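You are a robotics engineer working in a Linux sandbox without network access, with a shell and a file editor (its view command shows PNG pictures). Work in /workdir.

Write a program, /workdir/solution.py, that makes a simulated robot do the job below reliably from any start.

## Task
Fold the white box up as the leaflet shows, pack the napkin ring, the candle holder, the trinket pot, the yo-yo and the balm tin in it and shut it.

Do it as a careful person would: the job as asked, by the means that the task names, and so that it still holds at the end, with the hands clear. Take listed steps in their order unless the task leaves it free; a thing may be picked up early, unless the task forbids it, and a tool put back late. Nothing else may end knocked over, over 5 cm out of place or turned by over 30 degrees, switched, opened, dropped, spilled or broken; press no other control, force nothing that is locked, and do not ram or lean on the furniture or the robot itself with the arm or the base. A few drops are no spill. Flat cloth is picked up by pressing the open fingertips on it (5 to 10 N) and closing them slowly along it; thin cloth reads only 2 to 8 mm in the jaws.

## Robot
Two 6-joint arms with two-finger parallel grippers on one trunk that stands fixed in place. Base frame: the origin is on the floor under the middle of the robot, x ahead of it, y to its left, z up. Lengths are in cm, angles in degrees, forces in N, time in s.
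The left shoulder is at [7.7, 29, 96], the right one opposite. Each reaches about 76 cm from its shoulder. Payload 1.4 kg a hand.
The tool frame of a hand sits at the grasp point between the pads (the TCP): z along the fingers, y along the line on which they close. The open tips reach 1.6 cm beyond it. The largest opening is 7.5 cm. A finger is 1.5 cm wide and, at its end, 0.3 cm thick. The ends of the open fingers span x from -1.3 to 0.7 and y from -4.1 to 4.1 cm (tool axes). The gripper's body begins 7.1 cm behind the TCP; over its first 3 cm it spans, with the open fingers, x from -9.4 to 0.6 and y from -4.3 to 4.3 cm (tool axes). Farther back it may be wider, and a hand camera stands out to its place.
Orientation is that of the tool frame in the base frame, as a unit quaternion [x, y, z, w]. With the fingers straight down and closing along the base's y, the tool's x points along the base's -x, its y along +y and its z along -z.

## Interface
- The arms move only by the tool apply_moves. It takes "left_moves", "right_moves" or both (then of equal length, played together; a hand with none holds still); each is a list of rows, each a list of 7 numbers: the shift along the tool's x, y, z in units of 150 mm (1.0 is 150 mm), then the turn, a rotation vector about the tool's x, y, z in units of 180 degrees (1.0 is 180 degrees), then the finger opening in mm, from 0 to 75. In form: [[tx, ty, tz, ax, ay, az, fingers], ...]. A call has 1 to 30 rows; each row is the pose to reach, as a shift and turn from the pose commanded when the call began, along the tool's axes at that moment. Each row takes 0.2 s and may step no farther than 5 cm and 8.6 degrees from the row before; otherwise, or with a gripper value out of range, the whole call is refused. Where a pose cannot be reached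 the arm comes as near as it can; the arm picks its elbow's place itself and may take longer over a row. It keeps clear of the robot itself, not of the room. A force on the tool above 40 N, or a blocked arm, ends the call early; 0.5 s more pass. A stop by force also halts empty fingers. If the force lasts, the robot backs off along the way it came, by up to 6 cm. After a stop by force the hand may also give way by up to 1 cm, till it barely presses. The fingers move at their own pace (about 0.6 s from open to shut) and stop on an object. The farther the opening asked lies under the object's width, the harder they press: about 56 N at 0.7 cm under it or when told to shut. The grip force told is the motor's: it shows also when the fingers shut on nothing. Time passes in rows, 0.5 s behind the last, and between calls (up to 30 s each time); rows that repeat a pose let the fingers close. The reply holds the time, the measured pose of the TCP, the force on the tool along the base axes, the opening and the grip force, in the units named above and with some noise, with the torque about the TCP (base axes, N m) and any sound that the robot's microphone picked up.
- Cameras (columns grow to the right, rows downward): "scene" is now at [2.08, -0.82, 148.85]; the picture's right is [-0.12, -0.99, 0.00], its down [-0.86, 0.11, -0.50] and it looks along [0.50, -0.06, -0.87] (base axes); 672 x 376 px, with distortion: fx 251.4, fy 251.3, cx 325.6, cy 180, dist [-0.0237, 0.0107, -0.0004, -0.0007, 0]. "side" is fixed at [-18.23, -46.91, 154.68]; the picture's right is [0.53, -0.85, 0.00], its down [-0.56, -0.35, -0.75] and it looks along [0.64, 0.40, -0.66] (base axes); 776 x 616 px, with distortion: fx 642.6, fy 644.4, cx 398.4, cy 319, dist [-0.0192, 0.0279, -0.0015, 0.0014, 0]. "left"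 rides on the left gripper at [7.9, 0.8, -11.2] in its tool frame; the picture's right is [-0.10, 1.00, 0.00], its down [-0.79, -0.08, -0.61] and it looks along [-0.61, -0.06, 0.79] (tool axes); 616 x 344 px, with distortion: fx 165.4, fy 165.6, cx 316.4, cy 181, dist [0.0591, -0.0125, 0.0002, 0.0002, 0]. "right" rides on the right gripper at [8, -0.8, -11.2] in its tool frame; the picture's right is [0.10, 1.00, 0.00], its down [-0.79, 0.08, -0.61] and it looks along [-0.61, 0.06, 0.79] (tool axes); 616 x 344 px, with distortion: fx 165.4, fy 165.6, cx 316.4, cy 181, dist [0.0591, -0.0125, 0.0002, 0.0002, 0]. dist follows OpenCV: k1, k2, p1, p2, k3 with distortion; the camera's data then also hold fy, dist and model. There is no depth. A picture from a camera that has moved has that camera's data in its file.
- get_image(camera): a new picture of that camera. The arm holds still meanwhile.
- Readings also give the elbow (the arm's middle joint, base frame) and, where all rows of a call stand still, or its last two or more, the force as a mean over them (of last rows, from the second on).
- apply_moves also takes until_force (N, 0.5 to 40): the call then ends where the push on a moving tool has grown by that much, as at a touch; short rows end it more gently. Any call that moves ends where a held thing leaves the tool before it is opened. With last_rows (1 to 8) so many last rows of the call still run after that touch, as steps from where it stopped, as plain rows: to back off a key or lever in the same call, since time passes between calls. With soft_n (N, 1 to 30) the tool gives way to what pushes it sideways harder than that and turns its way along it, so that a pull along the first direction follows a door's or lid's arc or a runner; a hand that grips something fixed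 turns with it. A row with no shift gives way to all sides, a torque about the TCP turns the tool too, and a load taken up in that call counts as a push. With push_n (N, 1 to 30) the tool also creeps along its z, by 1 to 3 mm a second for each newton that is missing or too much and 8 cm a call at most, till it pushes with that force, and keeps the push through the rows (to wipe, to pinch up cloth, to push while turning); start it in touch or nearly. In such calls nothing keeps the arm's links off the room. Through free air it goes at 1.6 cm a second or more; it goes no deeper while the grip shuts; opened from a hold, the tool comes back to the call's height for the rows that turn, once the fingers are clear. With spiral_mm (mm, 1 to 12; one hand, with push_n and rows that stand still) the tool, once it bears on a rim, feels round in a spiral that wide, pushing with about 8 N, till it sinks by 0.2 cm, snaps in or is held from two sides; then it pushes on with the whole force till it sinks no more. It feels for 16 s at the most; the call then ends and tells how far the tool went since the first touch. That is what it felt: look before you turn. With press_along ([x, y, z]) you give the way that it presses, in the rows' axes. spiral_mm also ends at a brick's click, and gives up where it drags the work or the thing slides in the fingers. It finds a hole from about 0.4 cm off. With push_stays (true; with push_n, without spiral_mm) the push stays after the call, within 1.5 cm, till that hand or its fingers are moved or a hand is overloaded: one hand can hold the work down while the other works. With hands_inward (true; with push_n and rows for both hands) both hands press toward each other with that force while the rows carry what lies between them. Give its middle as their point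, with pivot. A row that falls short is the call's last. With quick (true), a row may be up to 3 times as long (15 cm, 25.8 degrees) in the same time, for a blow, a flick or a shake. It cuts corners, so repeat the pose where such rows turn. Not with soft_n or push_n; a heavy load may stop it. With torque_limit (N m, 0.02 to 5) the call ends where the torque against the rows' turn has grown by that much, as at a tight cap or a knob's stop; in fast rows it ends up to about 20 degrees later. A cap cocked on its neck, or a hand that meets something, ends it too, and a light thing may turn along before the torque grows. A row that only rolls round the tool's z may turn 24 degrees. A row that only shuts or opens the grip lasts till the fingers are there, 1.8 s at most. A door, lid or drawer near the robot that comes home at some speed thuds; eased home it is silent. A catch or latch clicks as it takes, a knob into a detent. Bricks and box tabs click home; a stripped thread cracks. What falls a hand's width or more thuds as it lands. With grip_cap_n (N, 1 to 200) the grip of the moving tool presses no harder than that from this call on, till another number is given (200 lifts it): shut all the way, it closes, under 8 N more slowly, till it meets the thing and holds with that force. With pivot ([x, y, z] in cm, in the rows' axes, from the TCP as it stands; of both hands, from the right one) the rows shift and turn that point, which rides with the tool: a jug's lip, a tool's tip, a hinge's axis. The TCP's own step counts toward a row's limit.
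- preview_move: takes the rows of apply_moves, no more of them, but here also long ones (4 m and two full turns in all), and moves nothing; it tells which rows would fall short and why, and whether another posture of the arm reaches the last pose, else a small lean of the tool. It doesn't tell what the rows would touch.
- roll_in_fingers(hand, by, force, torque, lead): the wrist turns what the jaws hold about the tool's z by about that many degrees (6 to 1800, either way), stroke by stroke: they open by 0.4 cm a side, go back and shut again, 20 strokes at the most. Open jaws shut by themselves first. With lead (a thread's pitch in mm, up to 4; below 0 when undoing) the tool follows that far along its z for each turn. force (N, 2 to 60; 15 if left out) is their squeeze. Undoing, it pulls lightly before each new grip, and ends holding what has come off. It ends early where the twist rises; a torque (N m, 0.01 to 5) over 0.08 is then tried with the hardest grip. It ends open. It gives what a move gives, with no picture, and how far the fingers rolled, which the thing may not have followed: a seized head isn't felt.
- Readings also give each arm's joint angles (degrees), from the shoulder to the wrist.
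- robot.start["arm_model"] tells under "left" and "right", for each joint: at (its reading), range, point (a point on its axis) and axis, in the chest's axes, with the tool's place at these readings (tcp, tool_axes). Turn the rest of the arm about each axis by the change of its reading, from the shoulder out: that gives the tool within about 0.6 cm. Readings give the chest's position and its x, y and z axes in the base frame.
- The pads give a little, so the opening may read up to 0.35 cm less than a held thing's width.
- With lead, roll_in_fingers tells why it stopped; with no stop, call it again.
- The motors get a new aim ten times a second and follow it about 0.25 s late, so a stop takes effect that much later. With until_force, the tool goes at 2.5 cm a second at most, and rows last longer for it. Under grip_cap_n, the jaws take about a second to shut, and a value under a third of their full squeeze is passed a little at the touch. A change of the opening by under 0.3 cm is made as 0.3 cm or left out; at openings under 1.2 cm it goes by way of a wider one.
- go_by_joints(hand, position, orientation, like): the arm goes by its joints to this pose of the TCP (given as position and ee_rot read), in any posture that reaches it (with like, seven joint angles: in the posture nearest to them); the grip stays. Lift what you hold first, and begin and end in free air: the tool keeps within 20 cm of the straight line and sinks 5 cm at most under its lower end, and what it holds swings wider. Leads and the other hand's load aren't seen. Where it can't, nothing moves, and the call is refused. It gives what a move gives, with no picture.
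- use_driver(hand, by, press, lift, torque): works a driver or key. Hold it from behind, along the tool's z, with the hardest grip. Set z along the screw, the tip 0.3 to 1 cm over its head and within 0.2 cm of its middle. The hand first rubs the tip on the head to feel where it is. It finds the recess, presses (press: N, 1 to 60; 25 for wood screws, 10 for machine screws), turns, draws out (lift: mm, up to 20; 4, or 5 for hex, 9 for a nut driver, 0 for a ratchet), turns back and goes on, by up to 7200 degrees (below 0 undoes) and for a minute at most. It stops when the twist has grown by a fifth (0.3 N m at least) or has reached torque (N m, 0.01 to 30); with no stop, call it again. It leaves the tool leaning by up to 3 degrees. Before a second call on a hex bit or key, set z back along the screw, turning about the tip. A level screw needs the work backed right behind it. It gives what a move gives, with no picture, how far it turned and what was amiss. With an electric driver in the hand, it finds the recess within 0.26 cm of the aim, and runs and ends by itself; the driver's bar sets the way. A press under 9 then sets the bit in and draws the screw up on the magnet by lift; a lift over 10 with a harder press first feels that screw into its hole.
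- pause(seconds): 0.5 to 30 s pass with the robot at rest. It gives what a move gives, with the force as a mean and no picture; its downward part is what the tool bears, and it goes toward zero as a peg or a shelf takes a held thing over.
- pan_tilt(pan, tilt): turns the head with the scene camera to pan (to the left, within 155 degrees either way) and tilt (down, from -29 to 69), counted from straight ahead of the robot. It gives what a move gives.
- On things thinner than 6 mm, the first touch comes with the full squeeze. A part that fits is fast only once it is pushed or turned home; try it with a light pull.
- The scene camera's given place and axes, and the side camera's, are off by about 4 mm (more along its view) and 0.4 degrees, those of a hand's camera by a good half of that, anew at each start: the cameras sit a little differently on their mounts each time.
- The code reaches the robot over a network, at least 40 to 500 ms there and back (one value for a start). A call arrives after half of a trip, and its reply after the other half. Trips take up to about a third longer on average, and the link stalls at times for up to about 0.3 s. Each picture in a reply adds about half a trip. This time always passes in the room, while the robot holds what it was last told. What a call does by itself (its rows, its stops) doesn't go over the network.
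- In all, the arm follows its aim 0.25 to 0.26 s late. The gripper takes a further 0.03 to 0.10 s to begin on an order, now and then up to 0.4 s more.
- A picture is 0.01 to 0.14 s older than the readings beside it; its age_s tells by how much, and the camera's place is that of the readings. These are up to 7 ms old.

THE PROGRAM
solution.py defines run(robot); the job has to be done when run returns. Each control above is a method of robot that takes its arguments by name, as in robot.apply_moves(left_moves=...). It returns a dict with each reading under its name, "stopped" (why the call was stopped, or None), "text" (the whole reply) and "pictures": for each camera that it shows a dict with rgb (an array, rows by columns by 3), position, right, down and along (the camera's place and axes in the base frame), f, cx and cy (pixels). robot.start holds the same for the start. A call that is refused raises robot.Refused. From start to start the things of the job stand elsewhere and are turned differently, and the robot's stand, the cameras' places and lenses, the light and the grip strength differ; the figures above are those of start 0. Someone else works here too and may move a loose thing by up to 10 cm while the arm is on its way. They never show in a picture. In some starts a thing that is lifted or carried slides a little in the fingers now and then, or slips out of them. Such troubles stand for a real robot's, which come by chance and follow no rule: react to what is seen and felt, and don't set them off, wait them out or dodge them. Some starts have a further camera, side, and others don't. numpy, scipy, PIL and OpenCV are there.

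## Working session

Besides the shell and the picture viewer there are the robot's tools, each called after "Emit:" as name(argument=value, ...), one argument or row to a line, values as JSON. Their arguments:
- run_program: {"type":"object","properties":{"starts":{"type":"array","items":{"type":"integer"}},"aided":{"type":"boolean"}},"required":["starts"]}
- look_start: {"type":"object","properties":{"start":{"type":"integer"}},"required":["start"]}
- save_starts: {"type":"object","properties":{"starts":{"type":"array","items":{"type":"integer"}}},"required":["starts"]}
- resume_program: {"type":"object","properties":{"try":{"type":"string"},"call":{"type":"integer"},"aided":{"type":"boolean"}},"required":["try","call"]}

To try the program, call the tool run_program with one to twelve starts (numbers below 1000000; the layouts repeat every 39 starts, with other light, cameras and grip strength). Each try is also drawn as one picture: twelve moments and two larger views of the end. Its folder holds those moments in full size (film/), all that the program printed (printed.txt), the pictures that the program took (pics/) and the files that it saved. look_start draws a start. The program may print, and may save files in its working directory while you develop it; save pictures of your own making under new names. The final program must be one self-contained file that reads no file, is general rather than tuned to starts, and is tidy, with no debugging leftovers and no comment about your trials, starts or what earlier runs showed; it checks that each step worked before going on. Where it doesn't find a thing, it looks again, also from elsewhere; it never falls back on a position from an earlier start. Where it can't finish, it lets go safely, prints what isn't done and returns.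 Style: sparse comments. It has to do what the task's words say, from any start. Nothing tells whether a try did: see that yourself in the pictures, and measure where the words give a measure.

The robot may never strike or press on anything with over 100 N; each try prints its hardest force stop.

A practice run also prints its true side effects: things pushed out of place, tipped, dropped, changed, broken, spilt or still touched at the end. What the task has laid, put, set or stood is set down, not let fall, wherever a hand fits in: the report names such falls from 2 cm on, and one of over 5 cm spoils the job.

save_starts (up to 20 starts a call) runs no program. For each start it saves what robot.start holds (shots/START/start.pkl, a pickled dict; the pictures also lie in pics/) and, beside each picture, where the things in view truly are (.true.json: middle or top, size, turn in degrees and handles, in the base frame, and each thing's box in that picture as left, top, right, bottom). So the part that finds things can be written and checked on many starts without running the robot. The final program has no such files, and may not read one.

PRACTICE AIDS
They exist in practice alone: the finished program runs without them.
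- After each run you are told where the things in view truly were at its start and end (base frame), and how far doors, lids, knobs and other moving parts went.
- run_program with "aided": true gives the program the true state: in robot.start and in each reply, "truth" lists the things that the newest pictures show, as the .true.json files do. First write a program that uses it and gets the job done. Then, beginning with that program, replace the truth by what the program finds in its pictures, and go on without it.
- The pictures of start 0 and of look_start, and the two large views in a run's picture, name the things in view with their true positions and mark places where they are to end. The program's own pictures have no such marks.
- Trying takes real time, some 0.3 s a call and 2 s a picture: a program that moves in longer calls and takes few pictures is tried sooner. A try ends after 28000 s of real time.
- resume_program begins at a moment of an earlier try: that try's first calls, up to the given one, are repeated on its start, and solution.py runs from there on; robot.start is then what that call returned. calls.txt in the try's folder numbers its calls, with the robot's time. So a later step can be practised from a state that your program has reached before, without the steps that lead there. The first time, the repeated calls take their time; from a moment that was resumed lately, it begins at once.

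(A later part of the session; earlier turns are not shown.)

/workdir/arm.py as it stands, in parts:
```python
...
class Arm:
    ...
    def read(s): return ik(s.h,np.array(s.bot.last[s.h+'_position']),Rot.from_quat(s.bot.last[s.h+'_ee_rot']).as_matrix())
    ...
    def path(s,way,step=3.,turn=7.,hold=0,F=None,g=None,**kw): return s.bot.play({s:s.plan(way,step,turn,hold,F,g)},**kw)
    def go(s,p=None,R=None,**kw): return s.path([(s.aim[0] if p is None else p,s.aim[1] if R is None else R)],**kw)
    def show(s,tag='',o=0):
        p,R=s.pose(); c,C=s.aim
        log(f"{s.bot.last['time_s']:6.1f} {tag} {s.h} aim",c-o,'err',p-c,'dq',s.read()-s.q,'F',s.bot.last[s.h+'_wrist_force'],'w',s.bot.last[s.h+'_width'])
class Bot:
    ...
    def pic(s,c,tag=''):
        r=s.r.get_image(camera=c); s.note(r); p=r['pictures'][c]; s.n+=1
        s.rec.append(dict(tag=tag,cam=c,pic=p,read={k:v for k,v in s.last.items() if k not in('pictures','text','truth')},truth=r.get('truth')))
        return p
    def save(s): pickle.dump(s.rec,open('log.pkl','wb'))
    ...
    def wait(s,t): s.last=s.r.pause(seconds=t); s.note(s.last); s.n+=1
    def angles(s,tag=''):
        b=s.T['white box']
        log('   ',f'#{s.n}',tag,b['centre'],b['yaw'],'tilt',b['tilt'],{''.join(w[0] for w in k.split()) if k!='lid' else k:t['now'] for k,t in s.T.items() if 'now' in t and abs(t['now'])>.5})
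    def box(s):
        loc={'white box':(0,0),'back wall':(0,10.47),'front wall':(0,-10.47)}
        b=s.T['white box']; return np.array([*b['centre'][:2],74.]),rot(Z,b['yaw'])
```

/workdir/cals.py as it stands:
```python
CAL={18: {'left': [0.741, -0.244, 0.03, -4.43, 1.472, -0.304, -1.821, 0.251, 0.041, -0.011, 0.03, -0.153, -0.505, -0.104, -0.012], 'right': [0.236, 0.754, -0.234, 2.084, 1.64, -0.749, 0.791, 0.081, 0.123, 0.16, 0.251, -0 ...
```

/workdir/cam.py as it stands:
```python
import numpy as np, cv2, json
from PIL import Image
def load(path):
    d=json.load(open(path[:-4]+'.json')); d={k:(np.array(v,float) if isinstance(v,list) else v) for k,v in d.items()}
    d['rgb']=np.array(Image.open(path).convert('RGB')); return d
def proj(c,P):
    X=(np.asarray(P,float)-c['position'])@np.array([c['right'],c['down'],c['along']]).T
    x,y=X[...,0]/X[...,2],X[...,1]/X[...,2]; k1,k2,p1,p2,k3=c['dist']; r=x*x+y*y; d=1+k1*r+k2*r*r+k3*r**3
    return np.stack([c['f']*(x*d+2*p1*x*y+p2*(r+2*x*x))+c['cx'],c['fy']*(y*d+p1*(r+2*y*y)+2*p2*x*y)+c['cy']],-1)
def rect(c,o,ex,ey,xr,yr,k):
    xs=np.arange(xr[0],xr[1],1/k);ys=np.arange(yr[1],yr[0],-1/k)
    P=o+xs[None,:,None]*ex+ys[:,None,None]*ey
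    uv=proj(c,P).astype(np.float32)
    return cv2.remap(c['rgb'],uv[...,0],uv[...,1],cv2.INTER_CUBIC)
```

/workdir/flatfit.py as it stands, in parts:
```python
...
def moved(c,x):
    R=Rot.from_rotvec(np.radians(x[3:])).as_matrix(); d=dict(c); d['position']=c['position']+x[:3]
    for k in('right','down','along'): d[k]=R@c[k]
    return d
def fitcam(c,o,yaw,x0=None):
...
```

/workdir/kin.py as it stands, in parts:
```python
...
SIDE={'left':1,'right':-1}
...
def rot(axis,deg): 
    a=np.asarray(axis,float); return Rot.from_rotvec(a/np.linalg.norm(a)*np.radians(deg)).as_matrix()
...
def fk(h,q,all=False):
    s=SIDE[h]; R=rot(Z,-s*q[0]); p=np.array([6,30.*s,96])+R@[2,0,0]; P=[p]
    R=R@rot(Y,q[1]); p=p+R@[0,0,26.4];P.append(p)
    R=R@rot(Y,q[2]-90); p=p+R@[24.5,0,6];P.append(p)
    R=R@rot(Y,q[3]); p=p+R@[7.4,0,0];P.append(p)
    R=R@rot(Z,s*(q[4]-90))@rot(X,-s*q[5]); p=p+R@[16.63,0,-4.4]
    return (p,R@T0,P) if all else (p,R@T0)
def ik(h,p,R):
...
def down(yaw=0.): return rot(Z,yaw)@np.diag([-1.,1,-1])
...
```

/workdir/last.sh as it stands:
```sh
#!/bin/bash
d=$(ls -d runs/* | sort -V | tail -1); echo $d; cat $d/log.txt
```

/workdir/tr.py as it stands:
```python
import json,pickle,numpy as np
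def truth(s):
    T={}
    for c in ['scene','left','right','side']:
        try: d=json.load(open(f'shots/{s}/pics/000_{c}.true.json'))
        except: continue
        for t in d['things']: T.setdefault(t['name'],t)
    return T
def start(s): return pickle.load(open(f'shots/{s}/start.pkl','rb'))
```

View /workdir/v/a.png

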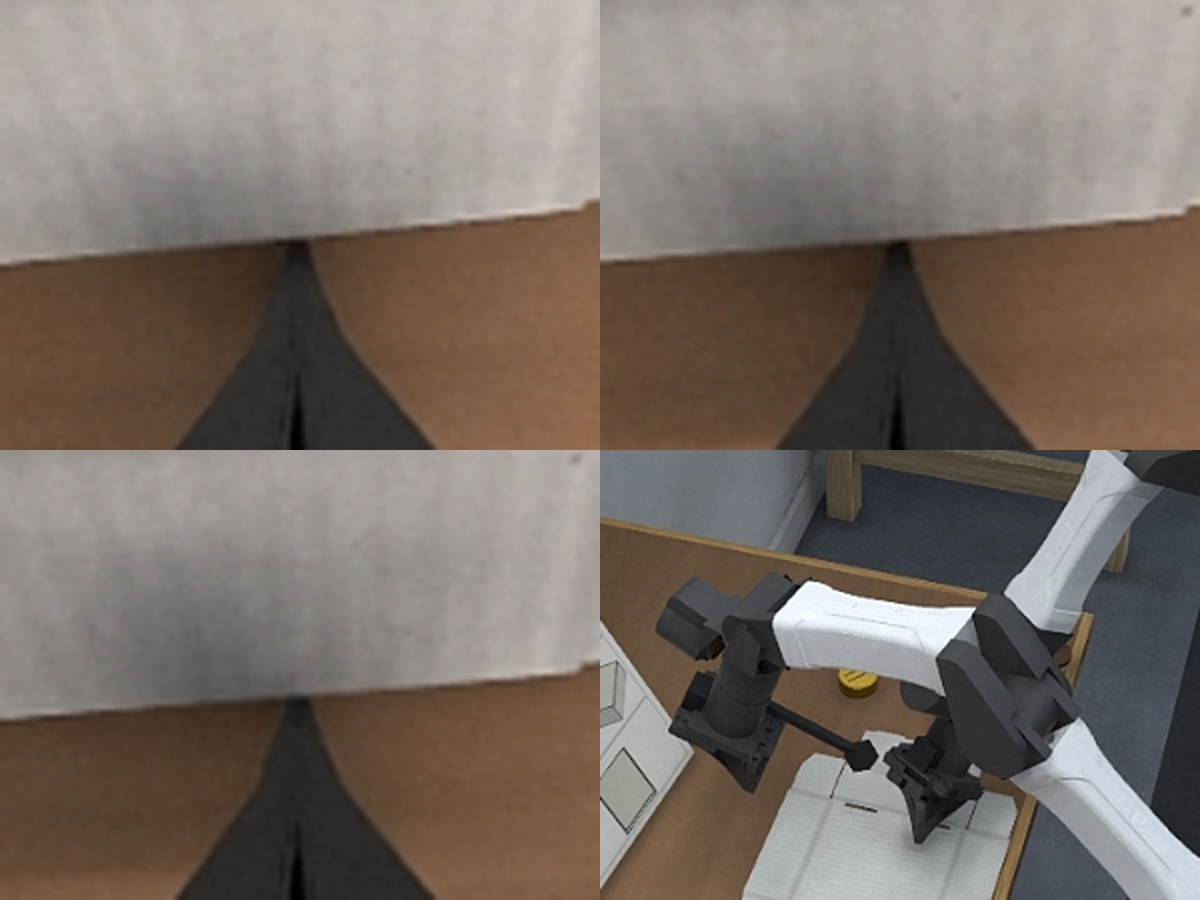

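```bash
cd /workdir; cat > an6.py <<'E'
from flatfit import *
import sys
exec(open('cals.py').read())
np.set_printoptions(precision=2,suppress=True,linewidth=170)
log=pickle.load(open(sys.argv[1]+'/log.pkl','rb'))
axes=lambda c:np.array([c['right'],c['down'],c['along']]).T
for e in log:
    if e['cam'] not in SIDE: continue
    h=e['cam'];c=e['pic'];r=e['read'];cal=np.array(CAL[18][h]); T={t['name']:t for t in e['truth']}
    o=np.r_[T['white box']['centre'][:2],74.3]
    p=np.array(r[h+'_position']);R=Rot.from_quat(r[h+'_ee_rot']).as_matrix(); cp=R.T@(c['position']-p); cR=R.T@axes(c)
    p2,R2=fk(h,ik(h,p,R)+cal[:6]); p2=p2+cal[6:9]; m=cp+cal[9:12]; M=Rot.from_rotvec(np.radians(cal[12:15])).as_matrix()@cR
    d=dict(c); d['position']=p2+R2@m; d['right'],d['down'],d['along']=(R2@M).T
    x,med,n=fitcam(d,o,0); t=moved(d,x); Rt=axes(t)@M.T
    print(e['tag'],'model tip',p2+R2@[0,0,1.6]-o+[0,0,.3],'seen tip',t['position']+Rt@([0,0,1.6]-m)-o+[0,0,.3],'corner',t['position']+Rt@([.7,0,1.6]-m)-o+[0,0,.3],x[3:],round(med,2),n)
E
python3 an6.py runs/007_start18
```

```text
 model tip [14.16  2.92  0.07] seen tip [13.89  2.95  0.06] corner [13.23  2.95 -0.18] [-0.1   0.05 -0.01] 0.13 151
 model tip [13.96  2.68  0.21] seen tip [13.88  2.97  0.08] corner [13.23  2.96 -0.18] [-0.13  0.16  0.2 ] 0.14 146
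 model tip [13.59  2.7   0.87] seen tip [13.54  2.72  0.21] corner [12.87  2.71  0.  ] [0.75 5.81 0.4 ] 0.46 147
 model tip [11.88  3.01  2.04] seen tip [11.76  3.2   1.84] corner [11.1   3.2   1.61] [0.09 0.8  0.21] 0.1 183
 model tip [10.23  2.95  3.63] seen tip [10.11  3.13  3.46] corner [9.45 3.13 3.23] [0.04 0.7  0.22] 0.1 198
```

```bash
cd /workdir; cat > harness.py <<'E'
class Tape:
    """dev only: records replies, and replays the first ones of an earlier try"""
    def __init__(s,robot):
        s.r=robot; s.Refused=robot.Refused; s.tape=[]; s.old=[]
        if RESUME: s.old=pickle.load(open(f'/workdir/runs/{RESUME[0]}/tape.pkl','rb'))[:RESUME[1]+1]
        s.start=s.old[0][2] if s.old else robot.start; s.tape.append(('start',{},s.start))
    def __getattr__(s,name):
        def call(**kw):
            n=len(s.tape)
            if n<len(s.old):
                assert s.old[n][0]==name,(n,name,s.old[n][0]); r=s.old[n][2]
                for k,v in kw.items():
                    if k.endswith('moves') and (np.shape(v)!=np.shape(s.old[n][1].get(k)) or abs(np.array(v)-s.old[n][1][k]).max()>.004): log('REPLAY DIFFERS',n)
            else: r=getattr(s.r,name)(**kw)
            s.tape.append((name,kw,r)); return r
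        return call
_run=run
def run(robot):
    t=Tape(robot)
    try: _run(t)
    except Exception:
        import traceback; log(traceback.format_exc()); print('CRASH')
    pickle.dump(t.tape,open('tape.pkl','wb'))
E
cat > mk.sh <<'E'
#!/bin/bash
# mk.sh exp.py [try call]
cat kin.py arm.py cals.py $1 > solution.py
if [ -n "$2" ]; then echo "RESUME=('$2',$3)" >> solution.py; else echo "RESUME=None" >> solution.py; fi
cat harness.py >> solution.py
E
cat > e5.py <<'E'
def run(robot):
    b=Bot(robot,CAL[18]); L,R=b.L,b.R; c=np.array([43.16,14.33,74.0])
    RL=rot(Y,-12)@down(0)
    L.go(c+[14,3,8],RL,g=0)
    RR=rot(Z,60)@rot(Y,-40)@down(0)
    R.path([(c+[-4,-20,14],RR),(c+[-3,-4,4],RR),(c+[-3,-4,1.5],RR)],hold=1,g=0)
    R.go(c+[-3,-4,.6],step=.4); R.go(F=[0,0,-14],hold=4); R.show('',c); b.angles()
    c,_=b.box()
    L.go(c+[14.2,3,1.5],hold=1); L.show('',c)
    L.go(c+[14.2,3,0.1],step=.4,F=[0,0,-1]); L.show('',c)
    L.go(c+[13.5,3,0.1],step=.2,F=[-6,0,-1],hold=2); L.show('',c); b.pic('left'); b.angles()
    def arc(a,r): return c+[7.65+r*np.cos(np.radians(a))+.7,3,r*np.sin(np.radians(a))+.1],RL
    for a in [10,20,30,45,60,75]:
        L.path([arc(a,5.1)],step=.3,F=-6*(rot(Y,-a)@X)+rot(Y,-a)@Z*1); L.show(a,c); b.angles()
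        if a in(10,30,60): b.pic('left')
    L.path([arc(70,7)],step=.5,F=[0,0,0]); b.angles('released'); b.wait(3); b.angles('later')
    L.path([arc(40,7),arc(10,7),arc(10,4)],step=1.); b.angles('under')
    for a in [60,90,110,130,150]:
        L.path([arc(x,3.8) for x in range(20,a+1,10)],step=.8); L.show(a,c); b.angles('in')
        L.path([arc(x,4) for x in range(a,10,-10)],step=.8); b.angles('out')
        b.wait(5); b.angles('later')
    b.pic('side')
    b.save()
E
./mk.sh e5.py
```

```text
(no output)
```

Emit:
run_program(
  starts=[18],
  aided=true,
)

```text
start 18: the program ran to its end; ended at 0 s after 0 calls; force stops 0; side effects: none; picture: runs/008_start18/film.png
truly, at the start (base frame, cm): white box middle [43.2, 14.3, 74.1], turned 0.0 degrees; napkin ring middle [43.9, -11.1, 75.0], turned 19.0 degrees; white box inside top [43.2, 14.5, 74.3], turned 0.0 degrees; candle holder middle [39.9, -19.8, 75.0], turned 83.0 degrees; trinket pot middle [32.2, -21.1, 75.1], turned 50.0 degrees; yo-yo middle [50.5, -20.5, 75.1], turned 174.0 degrees; balm tin middle [53.4, -11.1, 74.9], turned 50.0 degrees; white box left front ear middle [32.9, 3.9, 74.1], turned to -0.0 degrees (shut 90.0, open 0.0); white box left side middle [33.0, 14.4, 74.1], turned to -0.0 degrees (shut 90.0, open 0.0); white box front wall middle [43.1, 3.8, 74.1], turned to -0.0 degrees (shut 90.0, open 0.0); white box wall top middle [43.1, 1.0, 74.1], turned to -0.0 degrees (shut 90.0, open 0.0); white box inner wall middle [43.1, -1.9, 74.1], turned to -0.0 degrees (shut 90.0, open 0.0); white box left back ear middle [33.0, 24.8, 74.1], turned to 0.0 degrees (shut 90.0, open 0.0); white box back wall middle [43.2, 24.8, 74.1], turned to -0.0 degrees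 (shut 90.0, open 0.0); white box right front ear middle [53.3, 3.8, 74.1], turned to -0.0 degrees (shut 90.0, open 0.0); white box right side middle [53.4, 14.3, 74.1], turned to -0.0 degrees (shut 90.0, open 0.0)
truly, at the end (base frame, cm): white box middle [43.2, 14.3, 74.1], turned 0.0 degrees; napkin ring middle [43.9, -11.1, 75.0], turned 19.0 degrees; white box inside top [43.2, 14.5, 74.3], turned 0.0 degrees; candle holder middle [39.9, -19.8, 75.0], turned 83.0 degrees; trinket pot middle [32.2, -21.1, 75.1], turned 50.0 degrees; yo-yo middle [50.5, -20.5, 75.1], turned 174.0 degrees; balm tin middle [53.4, -11.1, 74.9], turned 50.0 degrees; white box left front ear middle [32.9, 3.9, 74.1], turned to -0.0 degrees (shut 90.0, open 0.0); white box left side middle [33.0, 14.4, 74.1], turned to -0.0 degrees (shut 90.0, open 0.0); white box front wall middle [43.1, 3.8, 74.1], turned to -0.0 degrees (shut 90.0, open 0.0); white box wall top middle [43.1, 1.0, 74.1], turned to -0.0 degrees (shut 90.0, open 0.0); white box inner wall middle [43.1, -1.9, 74.1], turned to -0.0 degrees (shut 90.0, open 0.0); white box left back ear middle [33.0, 24.8, 74.1], turned to 0.0 degrees (shut 90.0, open 0.0); white box back wall middle [43.2, 24.8, 74.1], turned to -0.0 degrees (shut 90.0, open 0.0); white box right front ear middle [53.3, 3.8, 74.1], turned to -0.0 degrees (shut 90.0, open 0.0); white box right side middle [53.4, 14.3, 74.1], turned to -0.0 degrees (shut 90.0, open 0.0)
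truly, parts that move: white box left front ear turns from 90 (shut) to 0 (open) degrees: -0 at the start, -0 to -0 on the way, -0 at the end; white box left side turns from 90 (shut) to 0 (open) degrees: -0 at the start, -0 to -0 on the way, -0 at the end; white box front wall turns from 90 (shut) to 0 (open) degrees: -0 at the start, -0 to -0 on the way, -0 at the end; white box wall top turns from 90 (shut) to 0 (open) degrees: -0 at the start, -0 to -0 on the way, -0 at the end; white box inner wall turns from 90 (shut) to 0 (open) degrees: -0 at the start, -0 to -0 on the way, -0 at the end; white box left back ear turns from 90 (shut) to 0 (open) degrees: 0 at the start, 0 to 0 on the way, 0 at the end; white box back wall turns from 90 (shut) to 0 (open) degrees: -0 at the start, -0 to -0 on the way, -0 at the end; white box right front ear turns from 90 (shut) to 0 (open) degrees: -0 at the start, -0 to -0 on the way, -0 at the end
CRASH
```

```bash
cd /workdir; ./last.sh
```

```text
runs/008_start18
UNREACHABLE left [57.16 17.33 82.  ] None
Traceback (most recent call last):
  File "solution.py", line 155, in run
    try: _run(t)
         ~~~~^^^
  File "solution.py", line 115, in run
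    L.go(c+[14,3,8],RL,g=0)
    ~~~~^^^^^^^^^^^^^^^^^^^
  File "solution.py", line 73, in go
    def go(s,p=None,R=None,**kw): return s.path([(s.aim[0] if p is None else p,s.aim[1] if R is None else R)],**kw)
                                         ~~~~~~^^^^^^^^^^^^^^^^^^^^^^^^^^^^^^^^^^^^^^^^^^^^^^^^^^^^^^^^^^^^^^^^^^^^
  File "solution.py", line 72, in path
    def path(s,way,step=3.,turn=7.,hold=0,F=None,g=None,**kw): return s.bot.play({s:s.plan(way,step,turn,hold,F,g)},**kw)
                                                                                    ~~~~~~^^^^^^^^^^^^^^^^^^^^^^^^
  File "solution.py", line 68, in plan
    q=s.joints(*p); s.lead=np.clip(s.lead+(q-s.q)*3,-LAG,LAG); s.q=q
  File "solution.py", line 57, in joints
    if q is None or min((q-s.off-LIM[:,0]).min(),(LIM[:,1]-q+s.off).min())<0: log('UNREACHABLE',s.h,p,q); s.bot.save(); raise RuntimeError('unreachable')
                                                                                                                        ^^^^^^^^^^^^^^^^^^^^^^^^^^^^^^^^^
RuntimeError: unreachable
```

```bash
cd /workdir; cat > dry.py <<'E'
import sys,pickle,os,copy,numpy as np
from scipy.spatial.transform import Rotation as Rot
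import tr
s=int(sys.argv[1]); src=open('solution.py').read()
class Fake:
    class Refused(Exception): pass
    def __init__(f):
        f.start=tr.start(s); f.start['truth']=list(tr.truth(s).values())
        if G['RESUME']: f.start=dict(pickle.load(open(f"/workdir/runs/{G['RESUME'][0]}/tape.pkl",'rb'))[G['RESUME'][1]][2]); f.start.setdefault('pictures',{})
        f.now=dict(f.start); f.pics=tr.start(s)['pictures']
    def apply_moves(f,**kw):
        r=dict(f.now); r['stopped']=None
        for h in('left','right'):
            rows=kw.get(h+'_moves')
            if not rows: continue
            assert len(rows)<=30
            A=np.array([[0]*7]+rows); assert np.linalg.norm(np.diff(A[:,:3],axis=0),axis=1).max()*15<=5,'step'
            Q=Rot.from_rotvec(A[:,3:6]*np.pi); assert np.degrees((Q[:-1].inv()*Q[1:]).magnitude()).max()<=8.6,'turn'
            R=Rot.from_quat(r[h+'_ee_rot']); r[h+'_position']=list(r[h+'_position']+R.apply(A[-1,:3]*15)); r[h+'_ee_rot']=list((R*Q[-1]).as_quat()); r[h+'_width']=A[-1,6]/10; n=len(rows)
        r['time_s']+=n*.2+.8; f.now=r; return r
    def get_image(f,camera): return dict(f.now,pictures={camera:f.pics[camera]})
    def pause(f,seconds): return f.now
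    def pan_tilt(f,**k): return f.now
os.makedirs('/tmp/dry',exist_ok=True); os.chdir('/tmp/dry'); G={}; exec(compile(src,'/workdir/solution.py','exec'),G); f=Fake(); G['run'](f)
t=open('log.txt').read()
print('dry ok, t=',round(f.now['time_s']),'differs' if 'DIFFERS' in t else '') if 'Traceback' not in t else print('\n'.join(l for l in t.splitlines() if '^^' not in l and '~~' not in l and 'def ' not in l)[-1200:])
E
sed -i 's/RL=rot(Y,-12)@down(0)/RL=rot(Y,-17)@down(0)/; s/c+\[14,3,8\]/c+[13,3,6]/' e5.py; ./mk.sh e5.py; python3 dry.py 18
```

```text
Traceback (most recent call last):
  File "/workdir/dry.py", line 24, in <module>
    os.makedirs('/tmp/dry',exist_ok=True); os.chdir('/tmp/dry'); G={}; exec(compile(src,'/workdir/solution.py','exec'),G); f=Fake(); G['run'](f)
                                                                                                                             ~~~~^^
  File "/workdir/dry.py", line 8, in __init__
    f.start=tr.start(s); f.start['truth']=list(tr.truth(s).values())
            ~~~~~~~~^^^
  File "/workdir/tr.py", line 9, in start
    def start(s): return pickle.load(open(f'shots/{s}/start.pkl','rb'))
                                     ~~~~^^^^^^^^^^^^^^^^^^^^^^^^^^^^^
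FileNotFoundError: [Errno 2] No such file or directory: 'shots/18/start.pkl'
```

```bash
cd /workdir && ls && cat tr.py kin.py arm.py harness.py mk.sh last.sh dry.py
```

```text
an1.py
an2.py
an3.py
an4.py
an5.py
an6.py
arm.py
bot.py
cal.pkl
cals.py
cam.py
dry.py
e1.py
e2.py
e3.py
e4.py
e5.py
flatfit.py
harness.py
kin.py
last.sh
lib0.py
mk.sh
model.py
mont.py
pics
runs
shots
solution.py
start0
tr.py
v
import json,pickle,numpy as np
def truth(s):
    T={}
    for c in ['scene','left','right','side']:
        try: d=json.load(open(f'shots/{s}/pics/000_{c}.true.json'))
        except: continue
        for t in d['things']: T.setdefault(t['name'],t)
    return T
def start(s): return pickle.load(open(f'shots/{s}/start.pkl','rb'))
import numpy as np
from scipy.spatial.transform import Rotation as Rot
SIDE={'left':1,'right':-1}
LIM=np.array([[-148,173],[-88,118],[2,175],[-88,88],[2,178],[-118,118.]])
def rot(axis,deg): 
    a=np.asarray(axis,float); return Rot.from_rotvec(a/np.linalg.norm(a)*np.radians(deg)).as_matrix()
def unit(v): v=np.asarray(v,float); return v/np.linalg.norm(v)
X,Y,Z=np.eye(3)
T0=np.array([[0,0,1.],[0,1,0],[-1,0,0]])
def fk(h,q,all=False):
    s=SIDE[h]; R=rot(Z,-s*q[0]); p=np.array([6,30.*s,96])+R@[2,0,0]; P=[p]
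    R=R@rot(Y,q[1]); p=p+R@[0,0,26.4];P.append(p)
    R=R@rot(Y,q[2]-90); p=p+R@[24.5,0,6];P.append(p)
    R=R@rot(Y,q[3]); p=p+R@[7.4,0,0];P.append(p)
    R=R@rot(Z,s*(q[4]-90))@rot(X,-s*q[5]); p=p+R@[16.63,0,-4.4]
    return (p,R@T0,P) if all else (p,R@T0)
def ik(h,p,R):
    s=SIDE[h]; w=p-R@[4.4,0,16.63]-[6,30*s,96]
    a=np.arctan2(w[1],w[0]); M=rot(Z,-np.degrees(a))@R@T0.T
    q5=np.degrees(np.arcsin(np.clip(M[1,0],-1,1))); pit=np.arctan2(-M[2,0],M[0,0]); q6=np.degrees(np.arctan2(-M[1,2],M[1,1]))
    r=np.hypot(w[0],w[1])-2-7.4*np.cos(pit); z=w[2]+7.4*np.sin(pit); d=np.hypot(r,z); L=np.hypot(24.5,6)
    c=(26.4**2+d*d-L*L)/(2*26.4*d)
    if abs(c)>1: return None
    q2=np.arctan2(r,z)-np.arccos(c)
    f=np.arctan2(26.4*np.cos(q2)-z,r-26.4*np.sin(q2))+np.arctan2(6,24.5)
    return np.array([-s*np.degrees(a),np.degrees(q2),np.degrees(f-q2)+90,np.degrees(pit-f),90+s*q5,-s*q6])
def margin(h,p,R):
    q=ik(h,np.asarray(p,float),R)
    return -99 if q is None else min((q-LIM[:,0]).min(),(LIM[:,1]-q).min())
def frame(z,y):
    z=unit(z); y=unit(np.asarray(y,float)-z*np.dot(y,z)); return np.c_[np.cross(y,z),y,z]
def down(yaw=0.): return rot(Z,yaw)@np.diag([-1.,1,-1])
def jacobian(h,q):
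    p,R=fk(h,q); J=[]
    for d in np.eye(6)*.01:
        a,A=fk(h,q+d); J.append(np.r_[(a-p)/100,Rot.from_matrix(A@R.T).as_rotvec()]/np.radians(.01))
    return np.array(J).T
import pickle, time, builtins
np.set_printoptions(precision=2,suppress=True,linewidth=170)
LOG=open('log.txt','w')
def log(*a): builtins.print(*a,file=LOG,flush=True)
TIP=np.array([0,0,1.6])
LAG=np.array([.05,.22,.22,.5,.4,.4])
STIFF=np.array([300,300,300,45,25,25.])
def between(a,b,t):
    return a[0]+(b[0]-a[0])*t, a[1]@Rot.from_rotvec(Rot.from_matrix(a[1].T@b[1]).as_rotvec()*t).as_matrix()
def angle(A,B): return np.degrees(Rot.from_matrix(A.T@B).magnitude())
class Arm:
    def __init__(s,bot,h,cal):
        s.bot=bot; s.h=h; s.off=np.array(cal[:6]); s.shift=np.array(cal[6:9]); s.cmd=s.read(); s.lead=np.zeros(6); s.trim=np.zeros(6)
        s.g=min(75.,10*bot.last[h+'_width']); s.aim=s.pose(); s.q=s.joints(*s.aim); s.F=np.zeros(3)
    def read(s): return ik(s.h,np.array(s.bot.last[s.h+'_position']),Rot.from_quat(s.bot.last[s.h+'_ee_rot']).as_matrix())
    def pose(s,q=None):
        p,R=fk(s.h,(s.read() if q is None else q)+s.off); return p+R@TIP+s.shift,R
    def joints(s,p,R):
        q=ik(s.h,p-R@TIP-s.shift,R)
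        if q is None or min((q-s.off-LIM[:,0]).min(),(LIM[:,1]-q+s.off).min())<0: log('UNREACHABLE',s.h,p,q); s.bot.save(); raise RuntimeError('unreachable')
        return q-s.off
    def plan(s,way,step=3.,turn=7.,hold=0,F=None,g=None):
        poses=[]; a=s.aim
        for b in way:
            b=(np.array(b[0],float),b[1])
            n=int(max(1,np.ceil(np.linalg.norm(b[0]-a[0])/step),np.ceil(angle(a[1],b[1])/turn)))
            poses+=[between(a,b,k/n) for k in range(1,n+1)]; a=b
        poses+=[a]*hold; s.aim=a; rows=[]; F0=s.F; s.F=F0 if F is None else np.array(F,float)
        if g is not None: s.g=g
        for k,p in enumerate(poses):
            q=s.joints(*p); s.lead=np.clip(s.lead+(q-s.q)*3,-LAG,LAG); s.q=q
            f=F0+(s.F-F0)*min(1,(k+1)/max(1,len(poses)-hold/2))
            rows.append(q+s.lead+s.trim+(np.degrees(jacobian(s.h,q)[:3].T@f/STIFF) if f.any() else 0))
        return rows
    def path(s,way,step=3.,turn=7.,hold=0,F=None,g=None,**kw): return s.bot.play({s:s.plan(way,step,turn,hold,F,g)},**kw)
    def go(s,p=None,R=None,**kw): return s.path([(s.aim[0] if p is None else p,s.aim[1] if R is None else R)],**kw)
    def show(s,tag='',o=0):
        p,R=s.pose(); c,C=s.aim
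        log(f"{s.bot.last['time_s']:6.1f} {tag} {s.h} aim",c-o,'err',p-c,'dq',s.read()-s.q,'F',s.bot.last[s.h+'_wrist_force'],'w',s.bot.last[s.h+'_width'])
class Bot:
    def __init__(s,robot,cal):
        s.r=robot; s.last=robot.start; s.rec=[]; s.T={}; s.note(robot.start); s.n=0
        s.L,s.R=Arm(s,'left',cal['left']),Arm(s,'right',cal['right'])
    def note(s,r):
        for t in r.get('truth',[]): s.T[t['name'].replace('white box ','')]=t
    def pic(s,c,tag=''):
        r=s.r.get_image(camera=c); s.note(r); p=r['pictures'][c]; s.n+=1
        s.rec.append(dict(tag=tag,cam=c,pic=p,read={k:v for k,v in s.last.items() if k not in('pictures','text','truth')},truth=r.get('truth')))
        return p
    def save(s): pickle.dump(s.rec,open('log.pkl','wb'))
    def play(s,plans,**kw):
        n=max(map(len,plans.values()))
        plans={a:r+r[-1:]*(n-len(r)) for a,r in plans.items()}
        for i in range(0,n,30):
            arg={}
            for a,qs in plans.items():
                p0,R0=fk(a.h,a.cmd); P=[fk(a.h,q) for q in qs[i:i+30]]; a.cmd=qs[i:i+30][-1]
                arg[a.h+'_moves']=np.array([[*(R0.T@(p-p0)/15),*(Rot.from_matrix(R0.T@R).as_rotvec()/np.pi),a.g] for p,R in P]).tolist()
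            s.last=s.r.apply_moves(**arg,**kw); s.note(s.last); s.n+=1
            for a in plans: s.rec.append(dict(tag='move',cam=None,h=a.h,cmd=a.cmd,read={k:v for k,v in s.last.items() if k not in('pictures','text','truth')}))
            odd={k:v for k,v in s.last.items() if not k.startswith(('left_','right_','chest','head','time','text','truth','pictures','stop')) and 'allow a turn' not in k and v}
            if odd or s.last['stopped']: log('  !!',odd,s.last['stopped'])
            if s.last['stopped']:
                for a in plans: a.cmd=a.q=a.read(); a.aim=a.pose()
                break
        return s.last
    def wait(s,t): s.last=s.r.pause(seconds=t); s.note(s.last); s.n+=1
    def angles(s,tag=''):
        b=s.T['white box']
        log('   ',f'#{s.n}',tag,b['centre'],b['yaw'],'tilt',b['tilt'],{''.join(w[0] for w in k.split()) if k!='lid' else k:t['now'] for k,t in s.T.items() if 'now' in t and abs(t['now'])>.5})
    def box(s):
        loc={'white box':(0,0),'back wall':(0,10.47),'front wall':(0,-10.47)}
        b=s.T['white box']; return np.array([*b['centre'][:2],74.]),rot(Z,b['yaw'])
class Tape:
    """dev only: records replies, and replays the first ones of an earlier try"""
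    def __init__(s,robot):
        s.r=robot; s.Refused=robot.Refused; s.tape=[]; s.old=[]
        if RESUME: s.old=pickle.load(open(f'/workdir/runs/{RESUME[0]}/tape.pkl','rb'))[:RESUME[1]+1]
        s.start=s.old[0][2] if s.old else robot.start; s.tape.append(('start',{},s.start))
    def __getattr__(s,name):
        def call(**kw):
            n=len(s.tape)
            if n<len(s.old):
                assert s.old[n][0]==name,(n,name,s.old[n][0]); r=s.old[n][2]
                for k,v in kw.items():
                    if k.endswith('moves') and (np.shape(v)!=np.shape(s.old[n][1].get(k)) or abs(np.array(v)-s.old[n][1][k]).max()>.004): log('REPLAY DIFFERS',n)
            else: r=getattr(s.r,name)(**kw)
            s.tape.append((name,kw,r)); return r
        return call
_run=run
def run(robot):
    t=Tape(robot)
    try: _run(t)
    except Exception:
        import traceback; log(traceback.format_exc()); print('CRASH')
    pickle.dump(t.tape,open('tape.pkl','wb'))
#!/bin/bash
# mk.sh exp.py [try call]
cat kin.py arm.py cals.py $1 > solution.py
if [ -n "$2" ]; then echo "RESUME=('$2',$3)" >> solution.py; else echo "RESUME=None" >> solution.py; fi
cat harness.py >> solution.py
#!/bin/bash
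d=$(ls -d runs/* | sort -V | tail -1); echo $d; cat $d/log.txt
import sys,pickle,os,copy,numpy as np
from scipy.spatial.transform import Rotation as Rot
import tr
s=int(sys.argv[1]); src=open('solution.py').read()
class Fake:
    class Refused(Exception): pass
    def __init__(f):
        f.start=tr.start(s); f.start['truth']=list(tr.truth(s).values())
        if G['RESUME']: f.start=dict(pickle.load(open(f"/workdir/runs/{G['RESUME'][0]}/tape.pkl",'rb'))[G['RESUME'][1]][2]); f.start.setdefault('pictures',{})
        f.now=dict(f.start); f.pics=tr.start(s)['pictures']
    def apply_moves(f,**kw):
        r=dict(f.now); r['stopped']=None
        for h in('left','right'):
            rows=kw.get(h+'_moves')
            if not rows: continue
            assert len(rows)<=30
            A=np.array([[0]*7]+rows); assert np.linalg.norm(np.diff(A[:,:3],axis=0),axis=1).max()*15<=5,'step'
            Q=Rot.from_rotvec(A[:,3:6]*np.pi); assert np.degrees((Q[:-1].inv()*Q[1:]).magnitude()).max()<=8.6,'turn'
            R=Rot.from_quat(r[h+'_ee_rot']); r[h+'_position']=list(r[h+'_position']+R.apply(A[-1,:3]*15)); r[h+'_ee_rot']=list((R*Q[-1]).as_quat()); r[h+'_width']=A[-1,6]/10; n=len(rows)
        r['time_s']+=n*.2+.8; f.now=r; return r
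    def get_image(f,camera): return dict(f.now,pictures={camera:f.pics[camera]})
    def pause(f,seconds): return f.now
    def pan_tilt(f,**k): return f.now
os.makedirs('/tmp/dry',exist_ok=True); os.chdir('/tmp/dry'); G={}; exec(compile(src,'/workdir/solution.py','exec'),G); f=Fake(); G['run'](f)
t=open('log.txt').read()
print('dry ok, t=',round(f.now['time_s']),'differs' if 'DIFFERS' in t else '') if 'Traceback' not in t else print('\n'.join(l for l in t.splitlines() if '^^' not in l and '~~' not in l and 'def ' not in l)[-1200:])
```

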